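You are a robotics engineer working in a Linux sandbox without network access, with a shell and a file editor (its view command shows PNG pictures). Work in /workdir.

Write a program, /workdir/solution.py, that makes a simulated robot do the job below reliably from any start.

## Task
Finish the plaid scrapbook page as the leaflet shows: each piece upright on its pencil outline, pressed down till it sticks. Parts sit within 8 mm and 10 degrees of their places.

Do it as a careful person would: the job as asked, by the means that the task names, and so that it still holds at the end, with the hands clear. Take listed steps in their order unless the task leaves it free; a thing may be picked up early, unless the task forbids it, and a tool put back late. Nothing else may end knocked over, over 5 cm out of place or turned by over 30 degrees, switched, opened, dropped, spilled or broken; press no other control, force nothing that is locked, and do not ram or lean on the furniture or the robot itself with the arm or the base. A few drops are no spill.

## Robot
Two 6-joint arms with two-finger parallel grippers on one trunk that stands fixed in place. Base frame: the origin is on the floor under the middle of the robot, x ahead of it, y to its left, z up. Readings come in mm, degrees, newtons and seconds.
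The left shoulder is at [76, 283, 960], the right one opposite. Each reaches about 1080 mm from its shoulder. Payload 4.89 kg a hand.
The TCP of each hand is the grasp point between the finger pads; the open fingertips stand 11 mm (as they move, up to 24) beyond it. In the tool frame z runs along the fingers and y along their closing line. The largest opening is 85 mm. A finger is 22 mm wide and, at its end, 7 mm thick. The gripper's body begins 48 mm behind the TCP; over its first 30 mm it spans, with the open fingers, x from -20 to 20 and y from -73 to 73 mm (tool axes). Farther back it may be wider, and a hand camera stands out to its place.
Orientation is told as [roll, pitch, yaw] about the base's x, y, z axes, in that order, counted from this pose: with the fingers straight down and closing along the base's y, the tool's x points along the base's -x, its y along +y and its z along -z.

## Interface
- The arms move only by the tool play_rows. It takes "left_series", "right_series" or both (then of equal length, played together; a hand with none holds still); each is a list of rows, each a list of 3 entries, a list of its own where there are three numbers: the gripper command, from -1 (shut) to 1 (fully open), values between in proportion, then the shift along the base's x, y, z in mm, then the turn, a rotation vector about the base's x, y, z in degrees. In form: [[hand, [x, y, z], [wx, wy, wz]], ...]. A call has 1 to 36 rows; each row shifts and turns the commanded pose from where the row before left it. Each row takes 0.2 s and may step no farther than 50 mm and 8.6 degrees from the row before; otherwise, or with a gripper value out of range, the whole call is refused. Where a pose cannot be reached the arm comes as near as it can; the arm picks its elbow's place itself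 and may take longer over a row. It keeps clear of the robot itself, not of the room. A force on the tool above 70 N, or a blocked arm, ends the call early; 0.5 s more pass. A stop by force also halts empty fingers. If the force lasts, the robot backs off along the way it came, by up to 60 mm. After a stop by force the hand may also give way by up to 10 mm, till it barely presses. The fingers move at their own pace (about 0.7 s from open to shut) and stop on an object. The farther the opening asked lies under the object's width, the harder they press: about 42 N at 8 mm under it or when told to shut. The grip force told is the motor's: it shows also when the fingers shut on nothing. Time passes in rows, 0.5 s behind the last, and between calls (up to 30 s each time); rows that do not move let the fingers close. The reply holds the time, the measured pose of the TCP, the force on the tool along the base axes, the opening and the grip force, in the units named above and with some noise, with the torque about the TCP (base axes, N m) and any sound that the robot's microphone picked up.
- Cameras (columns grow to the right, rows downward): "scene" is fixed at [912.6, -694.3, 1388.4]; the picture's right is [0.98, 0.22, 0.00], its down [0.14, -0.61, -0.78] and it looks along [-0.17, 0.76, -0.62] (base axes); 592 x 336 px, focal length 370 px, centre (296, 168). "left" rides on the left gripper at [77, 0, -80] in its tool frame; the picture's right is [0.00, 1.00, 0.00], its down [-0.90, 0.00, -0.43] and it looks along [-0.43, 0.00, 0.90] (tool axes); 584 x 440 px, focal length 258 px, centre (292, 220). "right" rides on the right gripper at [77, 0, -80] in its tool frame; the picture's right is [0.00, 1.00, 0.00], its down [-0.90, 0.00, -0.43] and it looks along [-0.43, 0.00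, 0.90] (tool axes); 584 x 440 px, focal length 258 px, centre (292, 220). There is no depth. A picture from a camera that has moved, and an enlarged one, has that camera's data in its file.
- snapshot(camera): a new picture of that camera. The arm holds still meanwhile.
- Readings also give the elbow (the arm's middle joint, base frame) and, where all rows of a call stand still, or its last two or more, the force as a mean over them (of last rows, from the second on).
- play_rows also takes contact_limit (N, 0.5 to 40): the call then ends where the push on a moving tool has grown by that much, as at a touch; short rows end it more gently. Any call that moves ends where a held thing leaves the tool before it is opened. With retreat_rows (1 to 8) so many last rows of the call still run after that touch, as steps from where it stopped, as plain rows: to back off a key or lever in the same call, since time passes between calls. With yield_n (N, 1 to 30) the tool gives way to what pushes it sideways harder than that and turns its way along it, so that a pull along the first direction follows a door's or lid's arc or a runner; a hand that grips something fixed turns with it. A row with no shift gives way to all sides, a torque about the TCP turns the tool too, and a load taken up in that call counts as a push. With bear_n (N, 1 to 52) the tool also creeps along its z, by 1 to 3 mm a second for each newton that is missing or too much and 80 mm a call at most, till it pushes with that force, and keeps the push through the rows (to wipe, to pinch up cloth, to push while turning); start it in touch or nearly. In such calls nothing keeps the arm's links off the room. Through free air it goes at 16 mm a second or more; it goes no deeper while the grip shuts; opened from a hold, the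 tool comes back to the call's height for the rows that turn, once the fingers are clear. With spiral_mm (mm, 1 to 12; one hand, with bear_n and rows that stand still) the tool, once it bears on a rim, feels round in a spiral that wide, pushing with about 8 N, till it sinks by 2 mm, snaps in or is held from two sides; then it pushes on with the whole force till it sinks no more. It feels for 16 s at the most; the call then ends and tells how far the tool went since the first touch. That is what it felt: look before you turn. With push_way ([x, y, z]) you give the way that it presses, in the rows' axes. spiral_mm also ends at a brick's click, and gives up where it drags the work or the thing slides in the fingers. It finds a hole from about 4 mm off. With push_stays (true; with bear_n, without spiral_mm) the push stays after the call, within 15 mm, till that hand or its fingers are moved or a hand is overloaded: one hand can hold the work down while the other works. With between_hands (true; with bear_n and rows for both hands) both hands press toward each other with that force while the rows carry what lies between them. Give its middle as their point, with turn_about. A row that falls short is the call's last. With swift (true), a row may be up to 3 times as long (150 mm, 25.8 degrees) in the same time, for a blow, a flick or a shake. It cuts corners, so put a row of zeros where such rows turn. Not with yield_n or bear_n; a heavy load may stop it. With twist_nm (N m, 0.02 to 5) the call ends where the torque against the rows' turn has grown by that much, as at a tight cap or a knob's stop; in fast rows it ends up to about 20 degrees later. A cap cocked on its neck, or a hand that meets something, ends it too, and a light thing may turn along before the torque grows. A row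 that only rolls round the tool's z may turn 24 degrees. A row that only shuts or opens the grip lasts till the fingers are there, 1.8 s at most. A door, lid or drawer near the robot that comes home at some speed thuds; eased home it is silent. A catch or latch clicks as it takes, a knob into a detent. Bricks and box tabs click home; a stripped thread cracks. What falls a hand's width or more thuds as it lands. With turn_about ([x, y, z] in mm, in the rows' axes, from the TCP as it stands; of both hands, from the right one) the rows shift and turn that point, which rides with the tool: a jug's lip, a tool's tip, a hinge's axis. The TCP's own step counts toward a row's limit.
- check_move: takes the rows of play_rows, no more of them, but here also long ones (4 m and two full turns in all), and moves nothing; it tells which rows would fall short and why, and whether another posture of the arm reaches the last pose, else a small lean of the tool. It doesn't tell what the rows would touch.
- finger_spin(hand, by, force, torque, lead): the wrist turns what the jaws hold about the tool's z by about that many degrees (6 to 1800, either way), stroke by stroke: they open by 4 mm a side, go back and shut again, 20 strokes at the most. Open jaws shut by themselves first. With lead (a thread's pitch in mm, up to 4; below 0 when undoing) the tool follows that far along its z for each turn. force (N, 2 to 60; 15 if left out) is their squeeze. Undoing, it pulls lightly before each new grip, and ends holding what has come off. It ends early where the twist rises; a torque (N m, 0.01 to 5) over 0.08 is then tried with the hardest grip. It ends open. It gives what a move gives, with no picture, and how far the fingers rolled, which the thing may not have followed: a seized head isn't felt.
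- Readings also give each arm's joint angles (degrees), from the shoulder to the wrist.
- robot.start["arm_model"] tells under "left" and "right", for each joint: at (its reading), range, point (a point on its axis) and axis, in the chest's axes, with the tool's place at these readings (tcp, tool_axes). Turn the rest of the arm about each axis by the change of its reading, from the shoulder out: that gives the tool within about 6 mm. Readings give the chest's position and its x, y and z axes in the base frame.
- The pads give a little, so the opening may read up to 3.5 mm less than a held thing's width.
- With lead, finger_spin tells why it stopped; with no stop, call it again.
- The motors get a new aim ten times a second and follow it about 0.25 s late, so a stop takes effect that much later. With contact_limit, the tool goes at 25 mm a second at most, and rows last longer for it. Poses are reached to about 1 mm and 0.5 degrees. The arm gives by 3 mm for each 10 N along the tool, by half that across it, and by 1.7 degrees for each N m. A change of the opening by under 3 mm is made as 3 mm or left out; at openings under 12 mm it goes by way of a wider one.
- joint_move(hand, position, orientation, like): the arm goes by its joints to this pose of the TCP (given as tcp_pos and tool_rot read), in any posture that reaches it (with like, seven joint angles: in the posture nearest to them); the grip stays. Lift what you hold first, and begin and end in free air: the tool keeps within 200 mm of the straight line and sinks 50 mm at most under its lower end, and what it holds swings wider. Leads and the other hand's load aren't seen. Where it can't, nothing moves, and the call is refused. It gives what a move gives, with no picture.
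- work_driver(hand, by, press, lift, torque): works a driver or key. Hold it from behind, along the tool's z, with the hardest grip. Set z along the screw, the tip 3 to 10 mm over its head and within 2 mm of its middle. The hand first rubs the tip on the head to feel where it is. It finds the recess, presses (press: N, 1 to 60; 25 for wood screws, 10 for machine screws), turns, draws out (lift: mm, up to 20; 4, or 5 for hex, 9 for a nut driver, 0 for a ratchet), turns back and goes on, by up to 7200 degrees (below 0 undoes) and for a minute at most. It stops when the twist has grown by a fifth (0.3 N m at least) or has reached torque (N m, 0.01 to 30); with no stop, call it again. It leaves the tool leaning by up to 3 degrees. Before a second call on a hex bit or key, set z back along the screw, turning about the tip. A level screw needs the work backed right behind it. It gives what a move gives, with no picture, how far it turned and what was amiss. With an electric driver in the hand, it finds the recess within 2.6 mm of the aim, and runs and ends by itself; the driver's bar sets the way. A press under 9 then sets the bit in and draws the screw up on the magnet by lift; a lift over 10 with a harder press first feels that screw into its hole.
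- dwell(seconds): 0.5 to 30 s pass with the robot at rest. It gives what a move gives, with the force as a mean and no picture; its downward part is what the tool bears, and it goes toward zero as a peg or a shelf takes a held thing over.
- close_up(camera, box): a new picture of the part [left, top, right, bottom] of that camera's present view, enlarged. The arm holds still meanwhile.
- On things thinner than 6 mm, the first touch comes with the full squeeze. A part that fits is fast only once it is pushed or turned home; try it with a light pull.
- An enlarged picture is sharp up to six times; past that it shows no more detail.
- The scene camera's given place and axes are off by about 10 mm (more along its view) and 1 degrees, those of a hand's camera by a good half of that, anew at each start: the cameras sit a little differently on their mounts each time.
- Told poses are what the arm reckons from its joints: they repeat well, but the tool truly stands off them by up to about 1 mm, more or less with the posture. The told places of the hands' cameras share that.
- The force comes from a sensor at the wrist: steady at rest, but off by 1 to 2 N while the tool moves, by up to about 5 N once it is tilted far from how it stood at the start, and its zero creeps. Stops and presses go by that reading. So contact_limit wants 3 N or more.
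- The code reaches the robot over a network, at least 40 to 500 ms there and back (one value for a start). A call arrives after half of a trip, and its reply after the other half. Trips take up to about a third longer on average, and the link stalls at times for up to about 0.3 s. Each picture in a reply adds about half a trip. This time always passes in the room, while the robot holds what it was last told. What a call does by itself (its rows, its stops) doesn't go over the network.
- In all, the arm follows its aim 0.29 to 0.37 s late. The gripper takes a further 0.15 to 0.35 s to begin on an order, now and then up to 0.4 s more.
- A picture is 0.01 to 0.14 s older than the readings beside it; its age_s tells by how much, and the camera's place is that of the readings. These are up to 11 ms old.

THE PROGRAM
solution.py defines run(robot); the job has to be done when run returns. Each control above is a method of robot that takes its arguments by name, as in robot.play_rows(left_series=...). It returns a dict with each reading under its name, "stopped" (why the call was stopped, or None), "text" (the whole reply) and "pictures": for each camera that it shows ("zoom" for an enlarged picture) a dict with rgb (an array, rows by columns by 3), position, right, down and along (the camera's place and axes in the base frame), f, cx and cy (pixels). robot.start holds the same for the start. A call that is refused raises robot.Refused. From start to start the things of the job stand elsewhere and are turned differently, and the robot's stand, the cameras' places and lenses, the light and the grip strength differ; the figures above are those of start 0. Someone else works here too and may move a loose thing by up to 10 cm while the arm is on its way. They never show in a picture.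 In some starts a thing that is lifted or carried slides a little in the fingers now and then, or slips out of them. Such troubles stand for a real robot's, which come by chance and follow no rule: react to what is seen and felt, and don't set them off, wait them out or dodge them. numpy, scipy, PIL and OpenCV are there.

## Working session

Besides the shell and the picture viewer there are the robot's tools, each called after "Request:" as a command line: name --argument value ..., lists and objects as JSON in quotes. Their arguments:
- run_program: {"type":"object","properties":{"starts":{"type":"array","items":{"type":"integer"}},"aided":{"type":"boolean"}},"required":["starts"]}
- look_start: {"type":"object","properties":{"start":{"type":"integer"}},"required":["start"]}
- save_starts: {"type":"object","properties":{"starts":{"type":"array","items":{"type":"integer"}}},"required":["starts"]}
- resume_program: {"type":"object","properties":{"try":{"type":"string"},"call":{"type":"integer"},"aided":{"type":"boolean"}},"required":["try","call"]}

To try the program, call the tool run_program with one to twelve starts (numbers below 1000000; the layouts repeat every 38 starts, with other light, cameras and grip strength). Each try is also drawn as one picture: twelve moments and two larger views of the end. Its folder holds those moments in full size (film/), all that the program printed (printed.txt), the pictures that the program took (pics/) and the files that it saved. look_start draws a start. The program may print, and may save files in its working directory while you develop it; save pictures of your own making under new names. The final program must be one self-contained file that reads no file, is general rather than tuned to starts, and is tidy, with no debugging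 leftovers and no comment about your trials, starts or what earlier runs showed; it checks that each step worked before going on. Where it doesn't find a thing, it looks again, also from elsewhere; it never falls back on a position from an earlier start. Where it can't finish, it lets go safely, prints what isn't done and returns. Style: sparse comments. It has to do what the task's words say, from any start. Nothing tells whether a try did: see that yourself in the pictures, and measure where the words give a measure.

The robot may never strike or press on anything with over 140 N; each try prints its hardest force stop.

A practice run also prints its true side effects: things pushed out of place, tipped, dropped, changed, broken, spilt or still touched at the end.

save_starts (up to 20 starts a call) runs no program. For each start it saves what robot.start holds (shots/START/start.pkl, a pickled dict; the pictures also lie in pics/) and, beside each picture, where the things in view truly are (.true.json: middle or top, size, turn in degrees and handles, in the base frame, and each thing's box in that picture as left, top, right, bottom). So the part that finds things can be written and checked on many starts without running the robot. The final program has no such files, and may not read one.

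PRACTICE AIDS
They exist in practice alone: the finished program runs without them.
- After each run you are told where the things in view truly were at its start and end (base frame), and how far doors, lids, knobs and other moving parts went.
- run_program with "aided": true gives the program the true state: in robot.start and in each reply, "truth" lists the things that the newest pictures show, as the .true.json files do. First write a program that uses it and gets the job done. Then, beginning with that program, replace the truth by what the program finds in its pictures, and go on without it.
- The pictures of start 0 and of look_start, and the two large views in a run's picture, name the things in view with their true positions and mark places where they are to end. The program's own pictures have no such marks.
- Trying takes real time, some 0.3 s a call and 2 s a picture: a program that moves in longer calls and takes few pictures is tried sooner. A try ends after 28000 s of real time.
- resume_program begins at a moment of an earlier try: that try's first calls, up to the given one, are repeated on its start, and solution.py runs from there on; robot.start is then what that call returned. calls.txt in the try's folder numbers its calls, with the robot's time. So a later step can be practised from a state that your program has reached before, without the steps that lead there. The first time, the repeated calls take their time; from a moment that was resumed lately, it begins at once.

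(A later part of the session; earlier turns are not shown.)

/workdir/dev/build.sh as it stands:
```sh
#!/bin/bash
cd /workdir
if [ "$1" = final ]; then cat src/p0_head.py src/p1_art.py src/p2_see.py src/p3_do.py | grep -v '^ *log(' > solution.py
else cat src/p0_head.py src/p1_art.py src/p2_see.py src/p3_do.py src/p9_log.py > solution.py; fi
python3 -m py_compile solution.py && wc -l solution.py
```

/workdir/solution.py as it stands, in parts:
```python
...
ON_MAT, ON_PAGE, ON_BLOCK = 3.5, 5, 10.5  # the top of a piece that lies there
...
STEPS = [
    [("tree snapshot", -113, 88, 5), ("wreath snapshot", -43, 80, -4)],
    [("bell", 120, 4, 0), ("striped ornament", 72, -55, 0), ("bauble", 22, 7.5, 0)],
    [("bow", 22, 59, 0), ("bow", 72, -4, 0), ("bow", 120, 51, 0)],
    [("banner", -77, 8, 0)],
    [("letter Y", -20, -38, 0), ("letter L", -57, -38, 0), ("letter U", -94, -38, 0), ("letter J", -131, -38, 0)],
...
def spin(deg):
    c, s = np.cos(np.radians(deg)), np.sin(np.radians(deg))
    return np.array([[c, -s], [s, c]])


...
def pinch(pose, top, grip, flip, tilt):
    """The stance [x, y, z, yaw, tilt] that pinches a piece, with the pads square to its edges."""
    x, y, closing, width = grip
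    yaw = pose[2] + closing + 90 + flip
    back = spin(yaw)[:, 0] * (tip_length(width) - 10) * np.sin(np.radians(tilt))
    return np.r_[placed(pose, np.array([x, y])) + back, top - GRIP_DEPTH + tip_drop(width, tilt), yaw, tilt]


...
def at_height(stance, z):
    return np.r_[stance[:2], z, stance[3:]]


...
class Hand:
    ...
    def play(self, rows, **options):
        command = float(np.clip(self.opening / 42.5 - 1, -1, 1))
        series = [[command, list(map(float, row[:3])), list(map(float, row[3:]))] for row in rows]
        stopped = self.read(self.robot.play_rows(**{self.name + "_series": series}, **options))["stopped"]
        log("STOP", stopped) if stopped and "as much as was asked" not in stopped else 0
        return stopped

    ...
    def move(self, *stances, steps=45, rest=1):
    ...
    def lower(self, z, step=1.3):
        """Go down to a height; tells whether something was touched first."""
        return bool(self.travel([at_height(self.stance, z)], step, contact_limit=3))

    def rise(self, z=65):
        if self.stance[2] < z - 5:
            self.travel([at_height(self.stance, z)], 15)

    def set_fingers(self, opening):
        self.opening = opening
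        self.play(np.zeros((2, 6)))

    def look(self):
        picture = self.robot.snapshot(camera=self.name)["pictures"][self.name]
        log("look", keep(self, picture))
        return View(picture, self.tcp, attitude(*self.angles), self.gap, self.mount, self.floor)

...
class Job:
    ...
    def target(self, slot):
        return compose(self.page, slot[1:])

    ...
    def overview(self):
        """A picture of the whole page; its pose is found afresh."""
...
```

```bash
cd /workdir; cat -n src/p3_do.py | sed -n 381,900p
```

```text
   381	        self.pick(plan)
   382	        source = hand.stance
   383	        try:
   384	            self.line_up(slot, plan)
   385	        except Trouble:
   386	            if hand.holds:
   387	                hand.move(at_height(hand.stance, source[2] + CARRY), at_height(source, source[2] + CARRY), source,
   388	                          steps=(10, 30, 5))
   389	                hand.set_fingers(plan.opening)
   390	            raise
   391	        # With no room beside the outline, the fingertips stay above the neighbours.
   392	        if not plan.tight:
   393	            hand.lower(hand.stance[2] - HOVER, 1.5)
   394	        log("down", hand.tips, hand.force, plan.tight)
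   395	        hand.set_fingers(hand.gap + 4)
   396	        hand.move(*(at_height(hand.stance, hand.stance[2] + up) for up in (6, 35)), steps=(3, 15), rest=2)
   397	        view = hand.look()
   398	        lying = best_match(matches(slot[0], view, self.target(slot), (15, 15), 30, ON_PAGE, False, 1.5, 2, True))
   399	        if not self.track_page(view, lying, 8):
   400	            raise Trouble("the page has moved")
   401	        log("lying", lying.score, relative(self.target(slot), lying.pose), lying.top)
   402	        return self.note(plan.piece, lying)
   403	
   404	    def sits(self, slot, piece, mm, degrees):
   405	        x, y, turn = relative(self.target(slot), piece.pose)
   406	        return np.hypot(x, y) < mm and abs(wrap(turn, symmetry(piece.kind))) < degrees
   407	
   408	    def press(self, piece):
   409	        hand = self.hand
   410	        hand.set_fingers(0)
   411	        above = np.r_[piece.pose[:2], hand.stance[2:4], 0]
   412	        hand.move(above, at_height(above, tip_length(0) + ON_PAGE + 2), steps=(30, 9))
   413	        for _ in range(2):
   414	            hand.play(np.zeros((6, 6)), bear_n=PRESS_FORCE)
   415	            pressed = hand.force[2] > .75 * PRESS_FORCE and abs(hand.tips - ON_PAGE) < 3
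   416	            log("press", hand.force, hand.tips)
   417	            if pressed:
   418	                return hand.rise()
   419	        raise Trouble("it wasn't pressed flat")
   420	
   421	    def attach(self, slot):
   422	        tried = []
   423	        for _ in range(6):
   424	            try:
   425	                plan = self.approach(slot, tried)
   426	                piece = plan.piece
   427	                if not self.sits(slot, piece, 5, 6):
   428	                    tried += [plan.grip, (plan.hand, plan.flip)]
   429	                    piece = self.lay(slot, plan)
   430	                if self.sits(slot, piece, 6.5, 8):
   431	                    self.press(piece)
   432	                    self.loose = [other for other in self.loose if other is not piece]
   433	                    self.stuck.append(slot)
   434	                    return
   435	                print(slot[0] + ": it lies off its outline")
   436	            except Trouble as trouble:
   437	                print(f"{slot[0]}: {trouble}")
   438	                log("TROUBLE", slot[0], trouble)
   439	                self.hand.let_go()
   440	                self.overview()
   441	                self.survey()
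   442	
   443	    def review(self):
   444	        """Look at the page and strike off the pieces that don't sit on their outlines."""
   445	        doubtful = list(self.stuck)
   446	        view = self.overview()
   447	        for place in (), (-70, 0, 220, 90, 15), (70, 0, 220, 90, 15):
   448	            if doubtful and place:
   449	                view = self.over_page(*place)
   450	            for slot in list(doubtful):
   451	                found = matches(slot[0], view, self.target(slot), (10, 10), 15, ON_PAGE, False, 1.5, 2)
   452	                log("review", slot[0], [(round(p.score, 2), relative(self.target(slot), p.pose)) for p in found[:1]])
   453	                if any(piece.score > FAIR_MATCH and self.sits(slot, piece, 7, 9) for piece in found):
   454	                    doubtful.remove(slot)
   455	        self.stuck = [slot for slot in self.stuck if slot not in doubtful]
   456	
   457	    def make_page(self):
   458	        self.set_up()
   459	        for _ in range(3):
   460	            self.survey()
   461	            self.homes = self.homes or [piece for piece in self.loose if not self.on_page(piece)]
   462	            for step in STEPS:
   463	                plans = {slot: self.plan(slot, []) for slot in step if slot not in self.stuck}
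   464	                # The hardest to reach goes first, while there is most room for the fingers.
   465	                for slot in sorted(plans, key=lambda slot: -plans[slot].tilt if plans[slot] else 0):
   466	                    self.attach(slot)
   467	            self.review()
   468	            if len(self.stuck) == len(self.slots):
   469	                return
   470	
   471	
   472	def run(robot):
   473	    job = Job(robot)
   474	    try:
   475	        job.make_page()
   476	    except (Trouble, robot.Refused) as trouble:
   477	        print("stopping:", trouble)
   478	    try:
   479	        job.hand.let_go()
   480	        job.hand.park()
   481	    except robot.Refused as trouble:
   482	        print("the hand couldn't be drawn back:", trouble)
   483	    missing = [slot[0] for slot in job.slots if slot not in job.stuck]
   484	    print("Not done: " + ", ".join(missing) if missing else "All pieces are pressed down on their outlines.")
```

```bash
cd /workdir; cat -n src/p2_see.py
```

```text
     1	
     2	
     3	Piece = namedtuple("Piece", "score kind pose top")
     4	Plan = namedtuple("Plan", "cost hand grip flip tilt opening tight piece")
     5	
     6	
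     7	class Trouble(Exception):
     8	    """A step did not work."""
     9	
    10	
    11	def wrap(deg, period=360):
    12	    return (deg + period / 2) % period - period / 2
    13	
    14	
    15	def placed(pose, points):
    16	    return points @ spin(pose[2]).T + pose[:2]
    17	
    18	
    19	def compose(pose, inner):
    20	    return np.r_[placed(pose, np.asarray(inner[:2])), pose[2] + inner[2]]
    21	
    22	
    23	def relative(pose, other):
    24	    return np.r_[(other[:2] - pose[:2]) @ spin(pose[2]), wrap(other[2] - pose[2])]
    25	
    26	
    27	def grid(half_x, half_y, res):
    28	    x, y = (np.arange(-(h // res), h // res + 1) * res for h in (half_x, half_y))
    29	    return np.stack(np.meshgrid(x, y), -1)
    30	
    31	
    32	def outline(kind):
    33	    return ART[kind][0][1]
    34	
    35	
    36	def symmetry(kind):
    37	    return 60 if kind == "disc" else 360
    38	
    39	
    40	def footprint(piece):
    41	    return placed(piece.pose, outline(piece.kind))
    42	
    43	
    44	def block_under(piece):
    45	    return placed(piece.pose, .45 * box(*outline(piece.kind).min(0), *outline(piece.kind).max(0)))
    46	
    47	
    48	def rim(polygon):
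    49	    return np.vstack([np.linspace(a, b, int(np.linalg.norm(b - a)) + 1, endpoint=False)
    50	                      for a, b in zip(polygon, np.roll(polygon, -1, 0))])
    51	
    52	
    53	def clearance(points, polygon):
    54	    return -max(cv2.pointPolygonTest(np.float32(polygon), (float(x), float(y)), True) for x, y in points)
    55	
    56	
    57	def blurred(image, sigma):
    58	    return cv2.GaussianBlur(image, (0, 0), sigma)
    59	
    60	
    61	def colours(rgb):
    62	    """Two hues and a brightness on a log scale, so that light and colour cast only add to them."""
    63	    mix = np.float32([[1, -1, 0], [.4, .4, -.8], [.25, .3, .15]])
    64	    return np.log(np.float32(rgb) + 15) @ mix.T
    65	
    66	
    67	def tip_length(gap):
    68	    """How far the fingertips stand beyond the TCP at an opening."""
    69	    return np.sqrt(57.5 ** 2 - (gap / 2 - 5.5) ** 2) - 33
    70	
    71	
    72	class View:
    73	    """A hand camera's picture, with the camera's place corrected by the error of its mount."""
    74	
    75	    def __init__(self, picture, tcp, tool, gap, mount, floor):
    76	        self.picture = picture
    77	        self.centre = np.array([picture["cx"], picture["cy"]]) - .5
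    78	        self.aim(mount, floor)
    79	        self.layers = {"colour": colours(picture["rgb"])}
    80	        self.free = np.float32(self.past_fingers(tcp - [0, 0, floor], tool, gap))
    81	
    82	    def aim(self, mount, floor):
    83	        axes = np.array([self.picture[k] for k in ("right", "down", "along")]).T
    84	        self.position = self.picture["position"] + axes @ mount[:3] - [0, 0, floor]
    85	        self.axes = axes @ Rotation.from_rotvec(mount[3:], degrees=True).as_matrix()
    86	
    87	    def rays(self, pixels):
    88	        flat = (pixels - self.centre) / self.picture["f"]
    89	        return np.concatenate([flat, np.ones_like(flat[..., :1])], -1) @ self.axes.T
    90	
    91	    def past_fingers(self, tcp, tool, gap):
    92	        rows, columns = self.picture["rgb"].shape[:2]
    93	        dx, dy, dz = np.moveaxis(self.rays(np.indices((columns, rows)).T) @ tool, -1, 0)
    94	        x, y, z = (self.position - tcp) @ tool
    95	        inward, tip = np.maximum(-dx, 1e-6), tip_length(gap)
    96	        enters = z + dz * (x - 13) / inward
    97	        leaves = np.minimum((x + 12) / inward, (tip - z) / dz)
    98	        return (enters > tip + 2) | (abs(y + leaves * dy) < gap / 2) & (enters > -25)
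    99	
   100	    def pixels(self, xy, z):
   101	        seen = (xy - self.position[:2]) @ self.axes[:2] + (z - self.position[2]) * self.axes[2]
   102	        return self.centre + self.picture["f"] * seen[..., :2] / np.maximum(seen[..., 2:], 1)
   103	
   104	    def ground(self, pixels):
   105	        rays = self.rays(pixels)
   106	        return self.position[:2] - rays[..., :2] * self.position[2] / rays[..., 2:]
   107	
   108	    def hide(self, polygon, z):
   109	        shape = np.int32(self.pixels(polygon, z))
   110	        cv2.fillPoly(self.free, [shape], 0)
   111	        cv2.polylines(self.free, [shape], True, 0, int(self.scale(8)) + 1)
   112	
   113	    def scale(self, mm):
   114	        return mm * self.picture["f"] / self.position[2]
   115	
   116	    def layer(self, name):
   117	        """The colours, or as "detail" what is left of them without the soft shadows."""
   118	        if name not in self.layers:
   119	            colour, free, size = self.layers["colour"], self.free[..., None], self.scale(7)
   120	            light = blurred(colour * free, size) / (blurred(self.free, size)[..., None] + 1e-3)
   121	            self.layers[name] = blurred((colour - light) * free, self.scale(.6))
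   122	        return self.layers[name]
   123	
   124	    def sample(self, xy, z=0, layer="colour", smooth=0):
   125	        where = np.float32(self.pixels(xy, z))
   126	        image = blurred(self.layer(layer), self.scale(smooth)) if smooth else self.layer(layer)
   127	        values = cv2.remap(image, where, None, cv2.INTER_LINEAR)
   128	        return values, cv2.remap(self.free, where, None, cv2.INTER_LINEAR) > .99
   129	
   130	
   131	class Pattern:
   132	    """How a flat thing looks: values and their weights on a grid in its own frame."""
   133	
   134	    def __init__(self, values, weights, res, layer="colour"):
   135	        self.values, self.weights, self.res, self.layer = values, weights, res, layer
   136	        self.middle = (np.array(values.shape[1::-1]) - 1) / 2
   137	        self.points = grid(*(self.middle + .5) * res, res)
   138	        x, y = self.points.reshape(-1, 2).T
   139	        self.terms = np.array([[channel, channel, np.ones_like(x), x, y] for channel in values.reshape(-1, 3).T])
   140	
   141	    def turned(self, angle, res):
   142	        corners = self.points[[0, -1], 0] @ spin(angle).T
   143	        where = np.float32(grid(*abs(corners).max(0), res) @ spin(angle) / self.res + self.middle)
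   144	        soft = blurred(self.values, .4 * res / self.res)
   145	        return (cv2.remap(soft, where, None, cv2.INTER_LINEAR, borderMode=cv2.BORDER_REPLICATE),
   146	                cv2.remap(self.weights, where, None, cv2.INTER_NEAREST))
   147	
   148	    def candidates(self, view, around, reach, angles, z, res, count):
   149	        """The best distinct poses, from a coarse search within reach of a place."""
   150	        points = grid(*np.add(reach, np.hypot(*self.middle) * self.res + res), res)
   151	        image, seen = view.sample(placed(around, points), z, self.layer, .35 * res)
   152	        if not seen.any():
   153	            return []
   154	        image[~seen] = np.median(image[seen], 0)
   155	        image += np.random.default_rng(0).normal(0, .02, image.shape)
   156	        peaks = []
   157	        for angle in angles:
   158	            values, weights = self.turned(angle, res)
   159	            scores = np.nan_to_num(cv2.matchTemplate(image, values, cv2.TM_CCOEFF_NORMED, mask=weights))
   160	            inner = points[len(values) // 2:, values.shape[1] // 2:]
   161	            for row, column in np.argwhere((scores == cv2.dilate(scores, np.ones((7, 7)))) & (scores > .2)):
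   162	                peaks.append((scores[row, column], *inner[row, column], angle))
   163	        found = []
   164	        for _, *pose in sorted(peaks, reverse=True):
   165	            if len(found) < count and all((abs(relative(np.array(pose), f)) > (10, 10, 35)).any() for f in found):
   166	                found.append(np.array(pose))
   167	        return [compose(around, pose) for pose in found]
   168	
   169	    def score(self, view, pose, z):
   170	        """Correlation with a view, leaving out any even slope of the light."""
   171	        values, seen = view.sample(placed(pose, self.points), z, self.layer)
   172	        weights = (self.weights * seen[..., None]).reshape(-1, 3)
   173	        if weights[:, 0].sum() < min(.65 * self.weights[..., 0].sum(), 2000 / self.res ** 2):
   174	            return 0
   175	        values, products = values.reshape(-1, 3), 0
   176	        for channel in range(3):
   177	            self.terms[channel, 0] = values[:, channel]
   178	            sums = (self.terms[channel] * weights[:, channel]) @ self.terms[channel].T
   179	            products += sums[:2, :2] - sums[:2, 2:] @ np.linalg.solve(sums[2:, 2:] + 1e-6 * np.eye(3), sums[2:, :2])
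   180	        return products[0, 1] / np.sqrt(products[0, 0] * products[1, 1] + 1e-9)
   181	
   182	    def fit(self, views, pose, z, free_height=False):
   183	        """Score, pose and height of the best match near a pose."""
   184	        def misfit(q):
   185	            return -np.mean([self.score(view, q, q[3] if free_height else z) for view in views])
   186	
   187	        start = np.r_[pose, z][:3 + free_height]
   188	        simplex = np.vstack([start, start + np.diag([1.5, 1.5, 2, 3][:len(start)])])
   189	        best = minimize(misfit, start, method="Nelder-Mead",
   190	                        options={"initial_simplex": simplex, "xatol": .1, "fatol": 1e-3, "maxfev": 300})
   191	        return -best.fun, best.x[:3], best.x[3] if free_height else z
   192	
   193	
   194	@lru_cache(maxsize=None)
   195	def drawing(kind, on_mat, res):
   196	    """A piece's pattern. The brightness around it is only known on the mat."""
   197	    points = grid(*outline(kind).max(0) + 3 + res, res)
   198	    fine = 5
   199	    canvas = np.full((len(points) * fine, points.shape[1] * fine, 3), GREY, np.uint8)
   200	    for colour, *polygons in ART[kind]:
   201	        for polygon in polygons:
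   202	            corners = ((polygon - points[0, 0]) / res * fine + fine // 2) * 16
   203	            cv2.fillPoly(canvas, [np.int32(corners)], colour, shift=4)
   204	    inside = np.array([[-clearance([p], outline(kind)) for p in row] for row in points])
   205	    canvas[cv2.resize(inside, canvas.shape[1::-1]) < 0] = GREY
   206	    image = cv2.resize(blurred(canvas, .3 * fine), points.shape[1::-1], interpolation=cv2.INTER_AREA)
   207	    weights = np.stack([inside > -3, inside > -3, inside > (-3 if on_mat else res)], -1)
   208	    return Pattern(colours(image), np.float32(weights), res)
   209	
   210	
   211	def spot_page(view, heights=range(-120, 121, 15)):
   212	    """A bright square with a dark border, at any turn and table height: its pose and height."""
   213	    below = np.r_[view.position[:2], 0]
   214	    points, square = grid(600, 600, 4), grid(232, 232, 4)
   215	    templates = []
   216	    for angle in range(-87, 1, 3):
   217	        bright = np.float32(abs(square @ spin(angle)).max(-1) < HALF_PAGE)
   218	        templates.append((angle, blurred(bright, .6) - blurred(bright, 2)))
   219	    best = (-np.inf,)
   220	    for z in heights:
   221	        image, seen = view.sample(placed(below, points), z, "detail", 1.5)
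   222	        for angle, template in templates:
   223	            scores = cv2.matchTemplate(np.clip(image[..., 2], -.1, .1) * seen, template, cv2.TM_CCORR)
   224	            _, score, _, (column, row) = cv2.minMaxLoc(scores)
   225	            best = max(best, (score, *points[row + len(square) // 2, column + len(square) // 2], angle, z))
   226	    return compose(below, best[1:4]), best[4]
   227	
   228	
   229	def page_edges(view, page, reach):
   230	    """Pixels on the page's edges, with the outward direction of each in the page's frame."""
   231	    across, along = np.arange(-reach - 4, reach + 4, .25), np.linspace(-14, 14, 15)
   232	    pixels, normals = [], []
   233	    for side, middle in product(range(0, 360, 90), np.linspace(-132, 132, 9)):
   234	        edge = compose(page, [0, 0, side])
   235	        values, seen = view.sample(placed(edge, np.stack(np.meshgrid(across + HALF_PAGE, along + middle), -1)))
   236	        profile = np.median(values[..., 2], 0)
   237	        fall = -gaussian_filter1d(profile, 3, order=1)
   238	        i = 16 + np.argmax(fall[16:-16])
   239	        if seen.all() and profile[i - 12] - profile[i + 12] > .12 and fall[i] > max(fall[i - 1], fall[i + 1]):
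   240	            shift = (fall[i - 1] - fall[i + 1]) / (fall[i - 1] - 2 * fall[i] + fall[i + 1]) / 8
   241	            pixels.append(view.pixels(placed(edge, np.array([HALF_PAGE + across[i] + shift, middle])), 0))
   242	            normals.append(spin(side)[:, 0])
   243	    return np.reshape(pixels, (-1, 2)), np.reshape(normals, (-1, 2))
   244	
   245	
   246	def fit_page(views, page, floor, mount, spreads, reaches):
   247	    """Adjust page pose, page height and camera mount to the page's edges in the views.
   248	
   249	    The spreads tell how far the height, the mount's shift and its turn may be off.
   250	    """
   251	    start = np.r_[page, floor, mount, 0]
   252	    prior = np.r_[0, 0, 0, .3 / np.repeat(spreads, (1, 3, 3)), .3]
   253	
   254	    def misses(q):
   255	        out = []
   256	        for view, (pixels, normals) in zip(views, edges):
   257	            view.aim(q[4:10], q[3])
   258	            inside = (view.ground(pixels) - q[:2]) @ spin(q[2])
   259	            out.append((inside * normals).sum(1) - HALF_PAGE - q[10] / view.scale(1))
   260	        return np.concatenate(out)
   261	
   262	    q = start
   263	    for reach in reaches:
   264	        for view in views:
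   265	            view.aim(q[4:10], q[3])
   266	        edges = [page_edges(view, q[:3], reach) for view in views]
   267	        q = least_squares(lambda q: np.r_[misses(q), (q - start) * prior], q, loss="cauchy", f_scale=.6).x
   268	    good = np.vstack([normals for _, normals in edges])[abs(misses(q)) < 1.2]
   269	    if len(good) < 10 * len(views) or abs(good).sum(0).min() < 3:
   270	        raise Trouble("the page's edges are not where they seemed to be")
   271	    return q[:3], q[3], q[4:10]
   272	
   273	
   274	def page_pattern(views, page, res):
   275	    points = grid(HALF_PAGE + 6, HALF_PAGE + 6, res)
   276	    total, weight = 0, 1e-6
   277	    for view in views:
   278	        values, seen = view.sample(placed(page, points), 0, "detail", .3 * res)
   279	        total, weight = total + values * seen[..., None], weight + seen[..., None]
   280	    return Pattern(np.float32(total / weight), np.float32(np.repeat(weight > .5, 3, -1)), res, "detail")
   281	
   282	
   283	def upright_page(views, page):
   284	    """The page's pose, turned so that the leaflet's layout falls on the pencil lines."""
   285	    pencil = np.vstack([placed(np.array(place), rim(outline(kind) * .94)) for step in STEPS for kind, *place in step])
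   286	    darkness = []
   287	    for turn in range(0, 360, 90):
   288	        samples = [view.sample(placed(compose(page, [0, 0, turn]), pencil)[None], 0, "detail") for view in views]
   289	        darkness.append(-np.concatenate([values[seen][:, 2] for values, seen in samples]).mean())
   290	    second, best = np.sort(darkness)[-2:]
   291	    if best < max(2 * second, .01):
   292	        raise Trouble("the pencil outlines don't show")
   293	    return compose(page, [0, 0, 90 * np.argmax(darkness)])
   294	
   295	
   296	def matches(kind, view, around, reach, turn, z, on_mat, res, count, free_height=False):
   297	    """Places in a view that look like a piece, within a reach and a turn of a pose."""
   298	    pattern, period = drawing(kind, on_mat, 1), symmetry(kind)
   299	    step = min(15, 500 / outline(kind).max())
   300	    turn = min(turn, period / 2)
   301	    angles = np.linspace(-turn, turn, 2 * int(np.ceil(turn / step)) + 1)
   302	    found = []
   303	    for pose in pattern.candidates(view, around, reach, angles, z, res, count):
   304	        score, pose, top = pattern.fit([view], pose, z, free_height)
   305	        pose[2] = around[2] + wrap(pose[2] - around[2], period)
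   306	        found.append(Piece(score, kind, pose, top))
   307	    return found
   308	
   309	
   310	def best_match(found, least=FAIR_MATCH):
   311	    piece = max(found, key=lambda p: p.score, default=None)
   312	    if piece is None or piece.score < least:
   313	        raise Trouble("it isn't where it should be")
   314	    return piece
   315	
   316	
   317	def sort_out(found, wanted, taken):
   318	    """Give each wanted piece the best of the matches that no other piece explains."""
   319	    chosen = []
   320	    for piece in sorted(found, key=lambda p: -p.score):
   321	        clash = any(np.hypot(*(piece.pose - other.pose)[:2]) < 8
   322	                    or piece.score < .7 and clearance([piece.pose[:2]], footprint(other)) < 3
   323	                    for other in taken + chosen)
   324	        if piece.score >= FAIR_MATCH and not clash and sum(p.kind == piece.kind for p in chosen) < wanted[piece.kind]:
   325	            chosen.append(piece)
   326	    return chosen
```

View /workdir/start0/pics/000_scene.png

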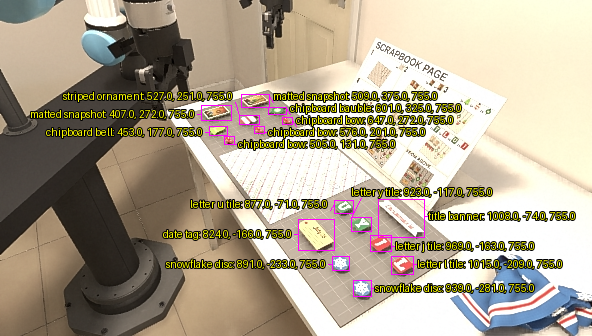

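```bash
cd /workdir; ls dev runs runs/020_start9 | head -120; cat dev/ld.py; cat src/p9_log.py; cat src/p1_art.py
```

```text
dev:
art.py
at1.py
at2.py
base.py
build.sh
cal1.py
e1.py
e2.py
e3.py
e4.py
e5.py
e6.py
e7.py
e8.py
e9.py
ik.py
ld.py
moved.py
rigid.py
sol_v1.py
sol_v3.py
stats.py
t1.py
t10.py
t2.py
t3.py
t4.py
t5.py
t6.py
t7.py
t8.py
t9.py
tile.py
util.py
viz.py
x15.pkl
x7.pkl

runs:
002_start1
004_start0
005_start1
006_start1
007_start4
008_start0
009_start0
010_start0
011_start0
012_start0
012_start3
013_start3
014_start3
015_start100
015_start38
015_start39
015_start40
015_start43
015_start45
015_start49
015_start54
016_start0
016_start1
017_start0
017_start1
018_start1
019_start1
019_start11
019_start16
019_start2
019_start3
019_start5
019_start7
019_start8
020_start10
020_start12
020_start13
020_start14
020_start17
020_start18
020_start19
020_start20
020_start24
020_start27
020_start6
020_start9
021_start17
022_start9
023_start9

runs/020_start9:
calls.txt
film
film.png
log.txt
looks.txt
pics
printed.txt
solution.py
import sys, json, glob, cv2, numpy as np
sys.path.insert(0,'/workdir/dev')
src=''.join(open(f'/workdir/src/{n}.py').read() for n in ('p0_head','p1_art','p2_see','p3_do'))
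exec(compile(src,'sol','exec'))
np.set_printoptions(suppress=True,precision=2,linewidth=200,legacy="1.25")
def load(d,n,gap,floor=747.5,mount=np.zeros(6)):
    f=sorted(glob.glob(f'/workdir/runs/{d}/pics/{int(n):03d}_*.png'))[0]
    p={k:np.array(v) if isinstance(v,list) else v for k,v in json.load(open(f[:-4]+'.json')).items()}
    p['rgb']=cv2.imread(f)[...,::-1].copy()
    cam=np.array([[0,1,0],[-.9027,0,-.4303],[-.4303,0,.9027]]).T
    tool=np.array([p['right'],p['down'],p['along']]).T@cam.T
    tcp=p['position']-tool@[77,0,-80]
    v=View(p,tcp,tool,gap,mount,floor); v.tcp=tcp-[0,0,floor]; v.tool=tool
    return v
def page_of(bx,by): return np.r_[np.array([bx,by])-spin(-45)@[300,110],-45]
def looks(d):
    fs=[f for f in sorted(glob.glob(f'/workdir/runs/{d}/pics/*.png'),key=lambda f:int(f.split('/')[-1].split('_')[0])) if not f.split('/')[-1].startswith('000')]
    return [(f,json.loads(l)) for f,l in zip(fs,open(f'/workdir/runs/{d}/looks.txt'))]
def view_of(f,m):
    p={k:np.array(v) if isinstance(v,list) else v for k,v in json.load(open(f[:-4]+'.json')).items()}
    p['rgb']=cv2.imread(f)[...,::-1].copy()
    v=View(p,np.array(m['tcp']),attitude(*m['angles']),m['gap'],np.array(m['mount']),m['floor']); v.m=m; v.f=f
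    return v
def topdown(v,pose,half,res,z=0):
    pts=placed(pose,grid(half[0],half[1],res))[::-1]
    return cv2.remap(v.picture['rgb'],np.float32(v.pixels(pts,z)),None,cv2.INTER_LINEAR)
def sheet(ims,cols,name):
    ims=list(ims)
    while len(ims)%cols: ims.append(ims[0]*0)
    cv2.imwrite(f'/workdir/pics/{name}.png',np.vstack([np.hstack(ims[i:i+cols]) for i in range(0,len(ims),cols)])[...,::-1])


def log(*things):
    np.set_printoptions(suppress=True, precision=1, linewidth=250, legacy="1.25")
    print("#", *[round(float(t), 2) if isinstance(t, (float, np.floating)) or getattr(t, "shape", 1) == () and not isinstance(t, bool) else t for t in things], file=LOG, flush=True)


def keep(hand, picture):
    import json
    KEPT.append(1)
    print(json.dumps(dict(n=len(KEPT), hand=hand.name, tcp=hand.tcp.tolist(), angles=hand.angles.tolist(), gap=float(hand.gap), mount=hand.mount.tolist(), floor=float(hand.floor))), file=LOOKS, flush=True)
    return len(KEPT)


LOG, LOOKS, KEPT = open("log.txt", "w"), open("looks.txt", "w"), []
def spin(deg):
    c, s = np.cos(np.radians(deg)), np.sin(np.radians(deg))
    return np.array([[c, -s], [s, c]])


def poly(*numbers):
    return np.reshape(numbers, (-1, 2)).astype(float)


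def mirrored(*numbers):
    half = poly(*numbers)
    return np.vstack([half, half[::-1] * [-1, 1]])


def box(x0, y0, x1, y1):
    return poly(x0, y0, x1, y0, x1, y1, x0, y1)


def circle(x, y, r):
    return np.array([spin(a)[:, 0] * r + [x, y] for a in range(0, 360, 10)])


def stroke(x0, y0, x1, y1, width):
    side = np.array([y0 - y1, x1 - x0]) * width / 2 / np.hypot(x1 - x0, y1 - y0)
    return poly(x0, y0, x1, y1, x1, y1, x0, y0) + np.outer([1, 1, -1, -1], side)


def snowflake(y, size):
    spoke = stroke(0, 0, 0, 1, .23), stroke(0, .42, .29, .7, .21), stroke(0, .42, -.29, .7, .21)
    return [p @ spin(a) * size + [0, y] for a in range(0, 360, 60) for p in spoke]


def script(base, width, *stems):
    return [stroke(x, base, x + .2 * h, base + h, width) for x, h in poly(*stems)]


RED, GREEN, WHITE, LIME = (186, 50, 52), (50, 115, 60), (228, 223, 208), (138, 188, 70)
BLUE, KRAFT, CREAM, DARK = (70, 103, 142), (218, 172, 100), (228, 215, 180), (45, 40, 36)
FIR, FLOOR, GOLD, RUST, GREY = (48, 66, 34), (58, 38, 27), (135, 98, 46), (135, 68, 42), (118, 110, 98)
TILE = mirrored(10.5, 19, 13.3, 17.8, 14.5, 15, 14.5, -15, 13.3, -17.8, 10.5, -19)
FRAME, MOUNT, PHOTO = box(-28.5, -41, 28.5, 41), box(-25.5, -38, 25.5, 38), box(-23.3, -35.6, 23.3, 35.6)

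# Each piece from above in mm, as layers of (colour, polygons); the first polygon is its outline.
ART = {
    "tree snapshot": [
        (RED, FRAME), (WHITE, MOUNT), (GOLD, PHOTO), (FLOOR, box(-23.3, -35.6, 23.3, -17.6)),
        (FIR, poly(0, 31, 15, -18, -14, -18), box(6, -29, 17, -16)),
        (BLUE, box(-1.5, -31, 6.5, -21)), (RED, box(-3, -21, 4.5, -11))],
    "wreath snapshot": [
        (GREEN, FRAME), (WHITE, MOUNT), (RUST, PHOTO), (GOLD, box(-23.3, -17.6, 23.3, 0)),
        (FLOOR, box(-23.3, -35.6, 23.3, -17.6)), (FIR, circle(0, 8.5, 9)), (RUST, circle(0, 8.5, 4.2)),
        (GREEN, box(2.5, -27, 11, -17), box(-16, -24, -9, -15)), (BLUE, box(-7, -19, 2.5, -9)),
        (RED, box(-11, -29.5, -4, -21))],
    "bauble": [
        (GREEN, mirrored(5.7, 33, 6.1, 23.3, 12, 19, 17, 13.8, 20, 8.3, 21, 3, 20, -2.6, 16.6, -8,
                         11, -13, 6, -17, 3, -22.5, .3, -33)),
        (DARK, box(-6, 23.3, 6, 33)), ((115, 165, 72), circle(0, 2.9, 11.8)), (WHITE, *snowflake(2.9, 9.9))],
    "striped ornament": [
        (RED, mirrored(7.8, 33, 8.3, 23.3, 15, 21.8, 19, 19, 21, 14, 20.8, 10, 18.5, 5.5, 15, 3.5, 14, 1,
                       15.5, -2, 19, -4.5, 20.6, -8.5, 20.4, -13, 17.5, -18, 12, -21.5, 0, -33)),
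        (DARK, box(-8.3, 23.3, 8.3, 33)), (WHITE, box(-21, 5.2, 21, 19.3), box(-21, -18, 21, -4.4)),
        (GREEN, *[box(-15, y, 15, y + .8) for y in (9.6, -13.8)],
         *[circle(x, y, 1.3) for x in (-10.7, -2, 6.6) for y in (13.2, -10.2)])],
    "bell": [
        (LIME, mirrored(1.5, 29, 3, 27, 3.4, 23, 8.5, 18, 11.5, 11, 13, 0, 14.5, -8, 17.5, -14, 20.5, -18.5,
                        21, -21.5, 19, -23, 5.2, -23.4, 4.6, -27, 2, -29)),
        (RUST, box(-4, 23, 4, 29)), (FIR, box(-6, -29, 6, -23.4)),
        (WHITE, box(-11, -11, 11, -10.2), *[circle(x, -7.6, 1.3) for x in (-8, -1.7, 4.6, 11)])],
    "bow": [
        (RED, mirrored(3.5, 6, 9, 9, 14.5, 11, 17.5, 10.3, 18.9, 5, 18.5, 1.5, 15.7, -3, 12, -3, 11.6, -5,
                       12.8, -6.2, 12.6, -8.6, 9.8, -11, 6.8, -10, 3, -4, 1, -3.3)),
        ((135, 42, 42), box(-3.4, -3.3, 3.4, 6)), (WHITE, stroke(4.5, 2, 13.5, 5.7, 1), stroke(-4.5, 2, -13.5, 5.7, 1))],
    "banner": [
        (CREAM, mirrored(62, 13, 54.2, 0, 62, -13)),
        ((160, 42, 45), stroke(-41.5, 0, -38, 6.3, 2.6), box(-43, -5, -40, 1), box(-38, 4, -34, 6.5),
         box(-42, -6.6, 26, -5.2), box(31, -6.6, 43, -5.2), box(0, 1, 10, 2.3), box(14, 1, 20, 2.3),
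         box(-10.6, -5, -8.2, 2.6), box(24.2, -5, 26.6, 2.6), box(-21, -.3, -18.3, 2.3), box(37, 1, 43, 2.3),
         circle(-15.4, 4.5, 1.5), circle(33.7, 4.5, 1.5), circle(-13, -4, 1.3), circle(22, -4, 1.3),
         *script(-6.6, 2.6, -33.8, 12.3, -29, 9, -24.6, 9, -17.6, 9, -6.2, 11.6, -1.4, 9, 3.3, 9, 8.1, 9,
                 12.4, 8, 17.7, 9, 31.5, 9, 36.2, 9, 40.7, 9))],
    "letter J": [
        (RED, TILE), (WHITE, box(-4, 8.6, 5, 13.5), poly(-1.8, 9, 3.4, 9, 3.4, -7.6, -.4, -13.4, -4.8, -13.2, -1.8, -7.6))],
    "letter U": [
        (GREEN, TILE), (WHITE, mirrored(0, -7.8, 2.8, -6.8, 3.9, -4, 3.9, 8.6, 1.6, 8.6, 1.6, 13.5, 11.2, 13.5,
                                        11.2, 8.6, 9, 8.6, 9, -5, 7.2, -10, 4, -12.7, 0, -13.5))],
    "letter L": [
        (RED, TILE), (WHITE, box(-10.6, 8.6, 1.2, 13.5), box(-7.4, -9, -2, 9), box(-10.6, -13.5, 11, -8.6),
                      box(5.2, -9, 11, -3.6))],
    "letter Y": [
        (GREEN, TILE), (WHITE, mirrored(0, 2.7, 3, 8.6, 1.4, 8.6, 1.4, 13.5, 11, 13.5, 11, 8.6, 9, 8.6, 2.4, -2.3,
                                        2.4, -8.7, 5.1, -8.7, 5.1, -13.5))],
    "disc": [(BLUE, circle(0, 0, 17)), (WHITE, *snowflake(0, 14.3))],
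    "tag": [
        (KRAFT, poly(-42, 12, -32, 22, 42, 22, 42, -22, -32, -22, -42, -12)), (RED, circle(-34.2, 0, 3.6)),
        (FLOOR, *[box(-25, y - .15, 36, y + .15) for y in (-2, -8.7, -15.4)], box(11.5, 6.7, 22, 8),
         stroke(-10.3, 4.5, -7.8, 16, 2), stroke(6, 4, 7.9, 13, 2), stroke(13, 8, 17.5, 14.5, 2),
         box(13, 15, 24.5, 16.2), box(22, 8, 24.4, 12.5), box(-14, 4.3, -11, 7.5),
         *script(6.7, 2, -6.6, 6.4, -3.4, 6.4, 0, 9, 3.4, 6.4))],
}
```

```bash
cd /workdir; ls -lat pics | head -100; ls runs/002_start1/pics runs/004_start0/pics runs/005_start1/pics | head -80
```

```text
total 32184
-rw-r--r-- 1 agent agent  938545 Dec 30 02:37 z.png
drwxr-xr-x 2 agent agent    4096 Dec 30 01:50 .
-rw-r--r-- 1 agent agent 4364366 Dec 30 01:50 tile.png
drwxr-xr-x 9 agent agent    4096 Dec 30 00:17 ..
-rw-r--r-- 1 agent agent 1424339 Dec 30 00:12 a.png
-rw-r--r-- 1 agent agent 2891967 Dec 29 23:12 b.png
-rw-r--r-- 1 agent agent 2595413 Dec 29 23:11 cal_left.png
-rw-r--r-- 1 agent agent 2858638 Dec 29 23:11 cal_right.png
-rw-r--r-- 1 agent agent 1471190 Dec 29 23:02 rg.png
-rw-r--r-- 1 agent agent 1483684 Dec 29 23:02 lg.png
-rw-r--r-- 1 agent agent 2263491 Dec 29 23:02 page.png
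-rw-r--r-- 1 agent agent  632414 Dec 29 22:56 scenes_36.png
-rw-r--r-- 1 agent agent 3991141 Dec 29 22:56 scenes_24.png
-rw-r--r-- 1 agent agent 4011657 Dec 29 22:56 scenes_12.png
-rw-r--r-- 1 agent agent 3989990 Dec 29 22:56 scenes_0.png
runs/002_start1/pics:
000_left.json
000_left.png
000_right.json
000_right.png
000_scene.json
000_scene.png

runs/004_start0/pics:
000_left.json
000_left.png
000_right.json
000_right.png
000_scene.json
000_scene.png
001_zoom.json
001_zoom.png
002_zoom.json
002_zoom.png
003_zoom.json
003_zoom.png
004_zoom.json
004_zoom.png
005_zoom.json
005_zoom.png
006_zoom.json
006_zoom.png

runs/005_start1/pics:
000_left.json
000_left.png
000_right.json
000_right.png
000_scene.json
000_scene.png
003_left.json
003_left.png
004_zoom.json
004_zoom.png
005_zoom.json
005_zoom.png
006_zoom.json
006_zoom.png
007_zoom.json
007_zoom.png
008_zoom.json
008_zoom.png
009_zoom.json
009_zoom.png
012_right.json
012_right.png
013_zoom.json
013_zoom.png
014_zoom.json
014_zoom.png
015_zoom.json
015_zoom.png
016_zoom.json
016_zoom.png
017_zoom.json
017_zoom.png
018_zoom.json
018_zoom.png
021_right.json
021_right.png
023_right.json
023_right.png
025_zoom.json
025_zoom.png
026_zoom.json
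026_zoom.png
027_zoom.json
027_zoom.png
028_zoom.json
028_zoom.png
029_zoom.json
029_zoom.png
030_zoom.json
030_zoom.png
```

```bash
cd /workdir; python3 - <<'E'
import cv2,glob,numpy as np
fs=sorted(glob.glob('runs/004_start0/pics/00[1-6]_zoom.png'))+['runs/005_start1/pics/021_right.png','runs/005_start1/pics/023_right.png']+sorted(glob.glob('runs/005_start1/pics/0[23][0-9]_zoom.png'))
ims=[]
for f in fs:
    im=cv2.imread(f); print(f,im.shape)
    s=min(400/im.shape[1],300/im.shape[0]); im=cv2.resize(im,None,fx=s,fy=s,interpolation=cv2.INTER_AREA)
    c=np.zeros((300,400,3),np.uint8); c[:im.shape[0],:im.shape[1]]=im[:300,:400]; cv2.putText(c,f[5:8]+f[-12:-4],(2,14),0,.5,(255,0,255),1); ims.append(c)
while len(ims)%4: ims.append(ims[0]*0)
cv2.imwrite('pics/z.png',np.vstack([np.hstack(ims[i:i+4]) for i in range(0,len(ims),4)]))
E
```

```text
runs/004_start0/pics/001_zoom.png (336, 592, 3)
runs/004_start0/pics/002_zoom.png (336, 592, 3)
runs/004_start0/pics/003_zoom.png (336, 592, 3)
runs/004_start0/pics/004_zoom.png (336, 592, 3)
runs/004_start0/pics/005_zoom.png (336, 592, 3)
runs/004_start0/pics/006_zoom.png (336, 592, 3)
runs/005_start1/pics/021_right.png (440, 584, 3)
runs/005_start1/pics/023_right.png (440, 584, 3)
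runs/005_start1/pics/025_zoom.png (440, 584, 3)
runs/005_start1/pics/026_zoom.png (440, 584, 3)
runs/005_start1/pics/027_zoom.png (440, 584, 3)
runs/005_start1/pics/028_zoom.png (440, 584, 3)
runs/005_start1/pics/029_zoom.png (440, 584, 3)
runs/005_start1/pics/030_zoom.png (440, 584, 3)
```

View /workdir/pics/z.png

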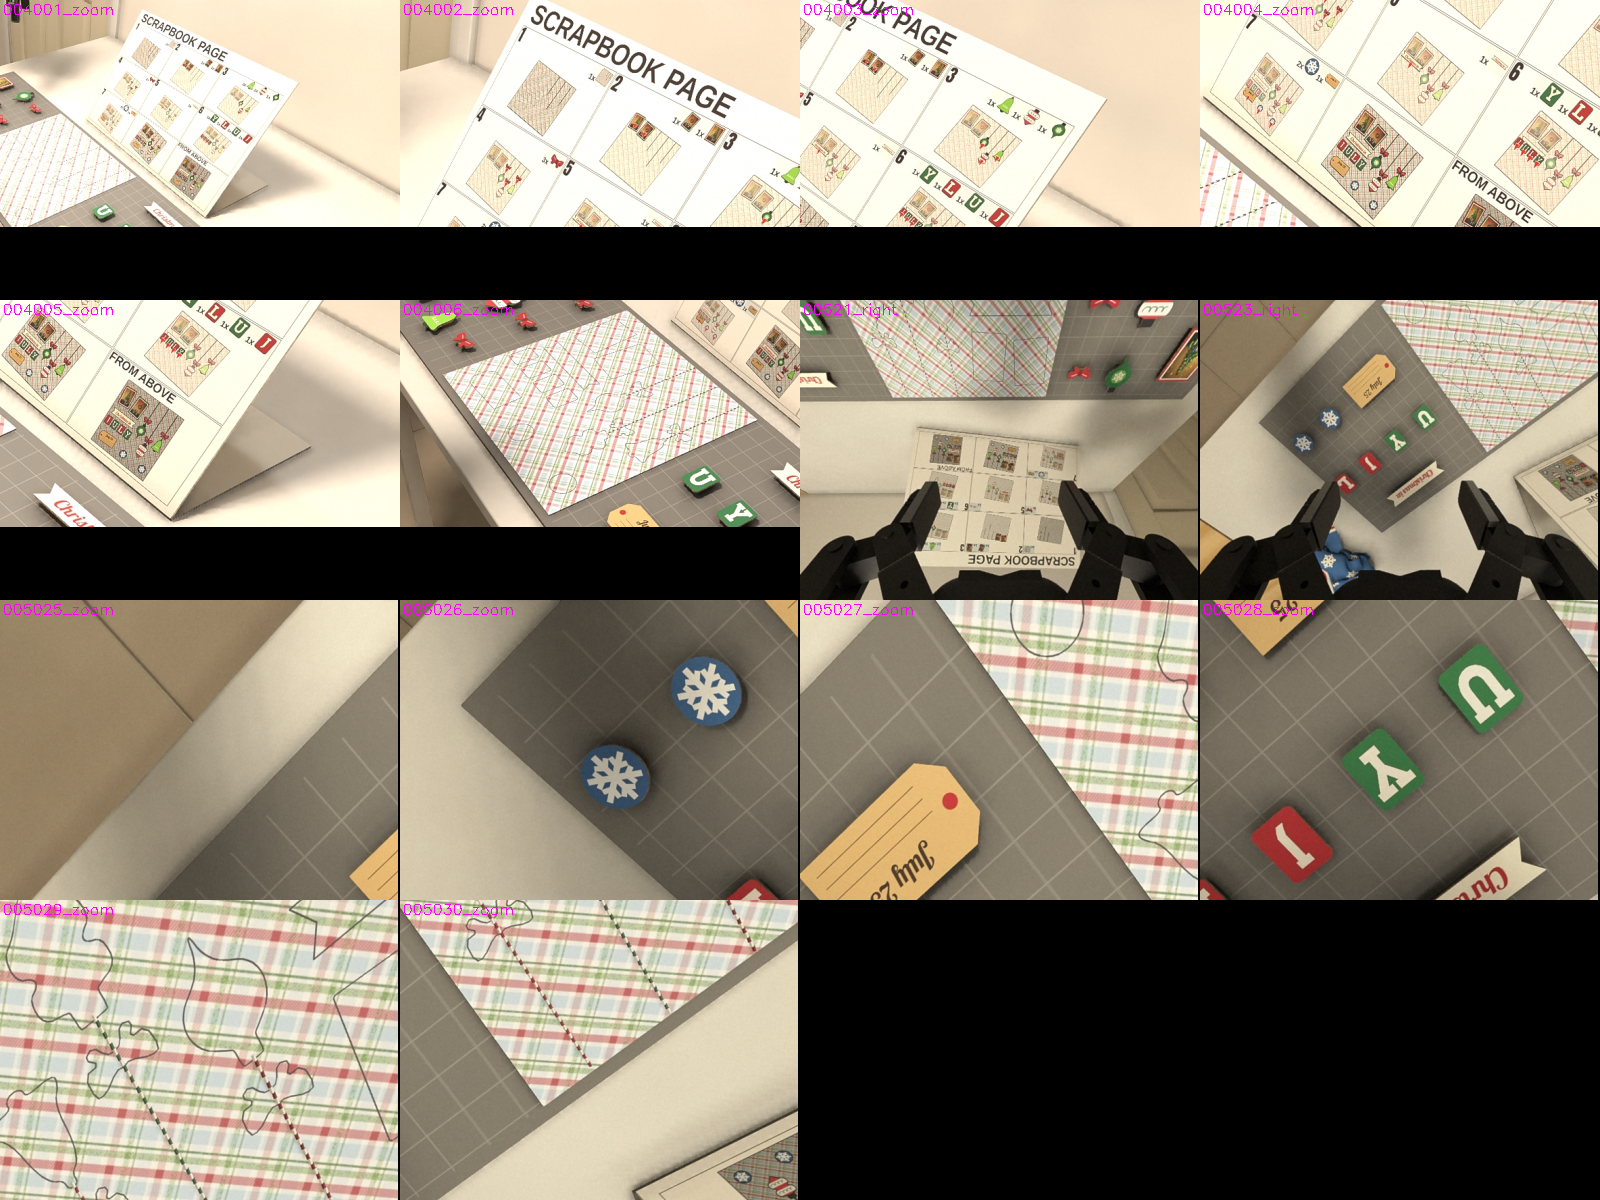

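```bash
cd /workdir; tail -45 solution.py; cat dev/rigid.py; tail -22 runs/020_start9/calls.txt | cut -c1-200; tail -30 runs/020_start9/log.txt | cut -c1-200; cat runs/020_start9/printed.txt | tail -50 | cut -c1-220
```

```text
    job = Job(robot)
    try:
        job.make_page()
    except (Trouble, robot.Refused) as trouble:
        print("stopping:", trouble)
    try:
        job.hand.let_go()
        job.hand.park()
    except robot.Refused as trouble:
        print("the hand couldn't be drawn back:", trouble)
    missing = [slot[0] for slot in job.slots if slot not in job.stuck]
    print("Not done: " + ", ".join(missing) if missing else "All pieces are pressed down on their outlines.")


def log(*things):
    np.set_printoptions(suppress=True, precision=1, linewidth=250, legacy="1.25")
    print("#", *[round(float(t), 2) if isinstance(t, (float, np.floating)) or getattr(t, "shape", 1) == () and not isinstance(t, bool) else t for t in things], file=LOG, flush=True)


def keep(hand, picture):
    import json
    KEPT.append(1)
    print(json.dumps(dict(n=len(KEPT), hand=hand.name, tcp=hand.tcp.tolist(), angles=hand.angles.tolist(), gap=float(hand.gap), mount=hand.mount.tolist(), floor=float(hand.floor))), file=LOOKS, flush=True)
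    return len(KEPT)


LOG, LOOKS, KEPT = open("log.txt", "w"), open("looks.txt", "w"), []

def run(robot):
    """flick test"""
    np.set_printoptions(suppress=True,precision=1,linewidth=200)
    job=Job(robot); h=job.right; h.floor=747.5; job.hand=h
    job.page=np.r_[np.array([972,-110])-spin(-45)@[298,109],-45]
    print(h.gap,h.tips); h.set_fingers(h.gap+6); h.rise()
    job.overview()
    h.opening=0
    s=np.r_[placed(job.page,np.array([175.,-40])),70,45,0]
    h.move(s,at_height(s,tip_length(0)+4),steps=(45,15))
    print(h.lower(tip_length(0)-6),h.tips)
    d=spin(job.page[2])@[-1,0]
    h.play(np.array([[0,0,0,0,0,0]]*2))
    print(h.play(np.array([[*(d*75),0,0,0,0],[0,0,0,0,0,0],[0,0,0,0,0,0]]),swift=True))
    h.rise()
    job.overview(); print(job.page)
    h.park()
import numpy as np,sys
def res(a,b):
    a=np.array(a,float).reshape(-1,2);b=np.array(b,float).reshape(-1,2)
    A=a-a.mean(0);B=b-b.mean(0);t=np.arctan2((A[:,0]*B[:,1]-A[:,1]*B[:,0]).sum(),(A*B).sum())
    R=np.array([[np.cos(t),-np.sin(t)],[np.sin(t),np.cos(t)]]);print(np.degrees(t).round(1),(b.mean(0)-a.mean(0)).round(1),np.linalg.norm(A@R.T-B,axis=1).round(1))
before=[709,15,700,-65,775,-58,746,52,736,-28,809,-24,670,167,714,112,638,84,568,91,595,64,619,39,647,12,551,11,615,-65,689,-140]
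283 535.8 s play_rows
284 537.7 s play_rows
285 539.0 s play_rows
286 542.6 s play_rows
287 542.8 s snapshot
288 545.5 s play_rows
289 547.4 s play_rows
290 549.4 s play_rows
291 553.9 s play_rows
292 554.1 s snapshot
293 555.7 s play_rows
294 557.5 s play_rows
295 559.0 s play_rows
296 561.0 s play_rows
297 561.2 s snapshot
298 563.5 s play_rows
299 565.4 s play_rows
300 567.4 s play_rows
301 568.7 s play_rows
302 572.2 s play_rows
303 572.3 s snapshot
304 576.7 s play_rows
# lying 0.93 [-0.1 -0.   0.1] 5.32
# press [-6.  -2.  24.4] 4.2
# look 63
# tag right (0, 0, 90, 44) 180 0 seen 0.87 [231.3 -87.5   0. ] 10.38
# grip 43.9 18.8 depth 3.84 [0.2 0.2 0.8]
# look 64
# page 0.92 [-0.1  0.2 -0.1]
# held 0.62 [ 0.2 -0.4 -0.2]
# down 1.74 [0.  0.2 1.9] False
# look 65
# page 0.94 [-0.   0.2  0. ]
# lying 0.84 [1.5 0.2 0.1] 3.7
# press [-6.4 -4.2 26.2] 4.82
# look 66
# review tree snapshot [(0.74, array([ 0.1,  0.3, -0. ]))]
# review wreath snapshot [(0.79, array([ 0.1,  0.6, -0.1]))]
# review bell [(0.89, array([-0.3,  0.1,  0.3]))]
# review striped ornament [(0.93, array([-0. ,  0.4, -0.5]))]
# review bauble [(0.92, array([ 0.2,  0.6, -0.2]))]
# review bow [(0.86, array([0.3, 1.1, 0.8]))]
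# review bow [(0.87, array([-0.8,  1.2, -0.9]))]
# review bow [(0.88, array([-0.1,  0.7, -1.4]))]
# review banner [(0.76, array([ 0.3, -0.3, -0.2]))]
# review letter L [(0.89, array([-1. , -0.2, -0.2]))]
# review letter Y [(0.86, array([0.4, 0.9, 1.2]))]
# review letter U [(0.88, array([1.2, 0.4, 0.4]))]
# review letter J [(0.9, array([0.6, 0.4, 0.5]))]
# review disc [(0.86, array([ 0.5,  0.9, -0.1]))]
# review disc [(0.86, array([-0.2,  0.4,  0.2]))]
# review tag [(0.83, array([1.3, 0.4, 0.2]))]
All pieces are pressed down on their outlines.
```

```bash
cd /workdir; dev/build.sh; cat >> solution.py <<'E'


def run(robot):
    """tilt test"""
    np.set_printoptions(suppress=True,precision=1,linewidth=200)
    job=Job(robot); h=job.right; h.floor=747.5; job.hand=h
    job.page=np.r_[np.array([972,-110])-spin(-45)@[298,109],-45]
    print(h.gap,h.tips); h.set_fingers(min(85,h.gap+6)); h.rise()
    job.overview()
    pose=job.target(STEPS[-1][0])
    s=pinch(pose,ON_PAGE,(0,0,90,34),180,0)
    h.opening=50
    h.move(at_height(s,70),at_height(s,s[2]+8),steps=(45,15))
    print(h.lower(s[2]),h.tips)
    h.set_fingers(20); print(h.gap,h.squeeze)
    axis=np.r_[spin(job.page[2])@[-1,0],0]
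    up=np.array([0,0,1.])
    rows=[np.r_[0,0,2,0,0,0]]*3+[np.r_[up*12,axis*2.5]]*24+[np.zeros(6)]*6
    print(h.play(np.array(rows)),h.gap,h.squeeze,h.force,h.angles)
    robot.snapshot(camera="scene"); h.look()
    d=np.r_[spin(job.page[2])@[1,0],0]
    print(h.play(np.array([np.r_[d*30*k,0,0,0] for k in (1,-1,1,-1,1,-1,0,0,0)])),h.gap)
    robot.snapshot(camera="scene"); h.look()
E
```

```text
971 solution.py
```

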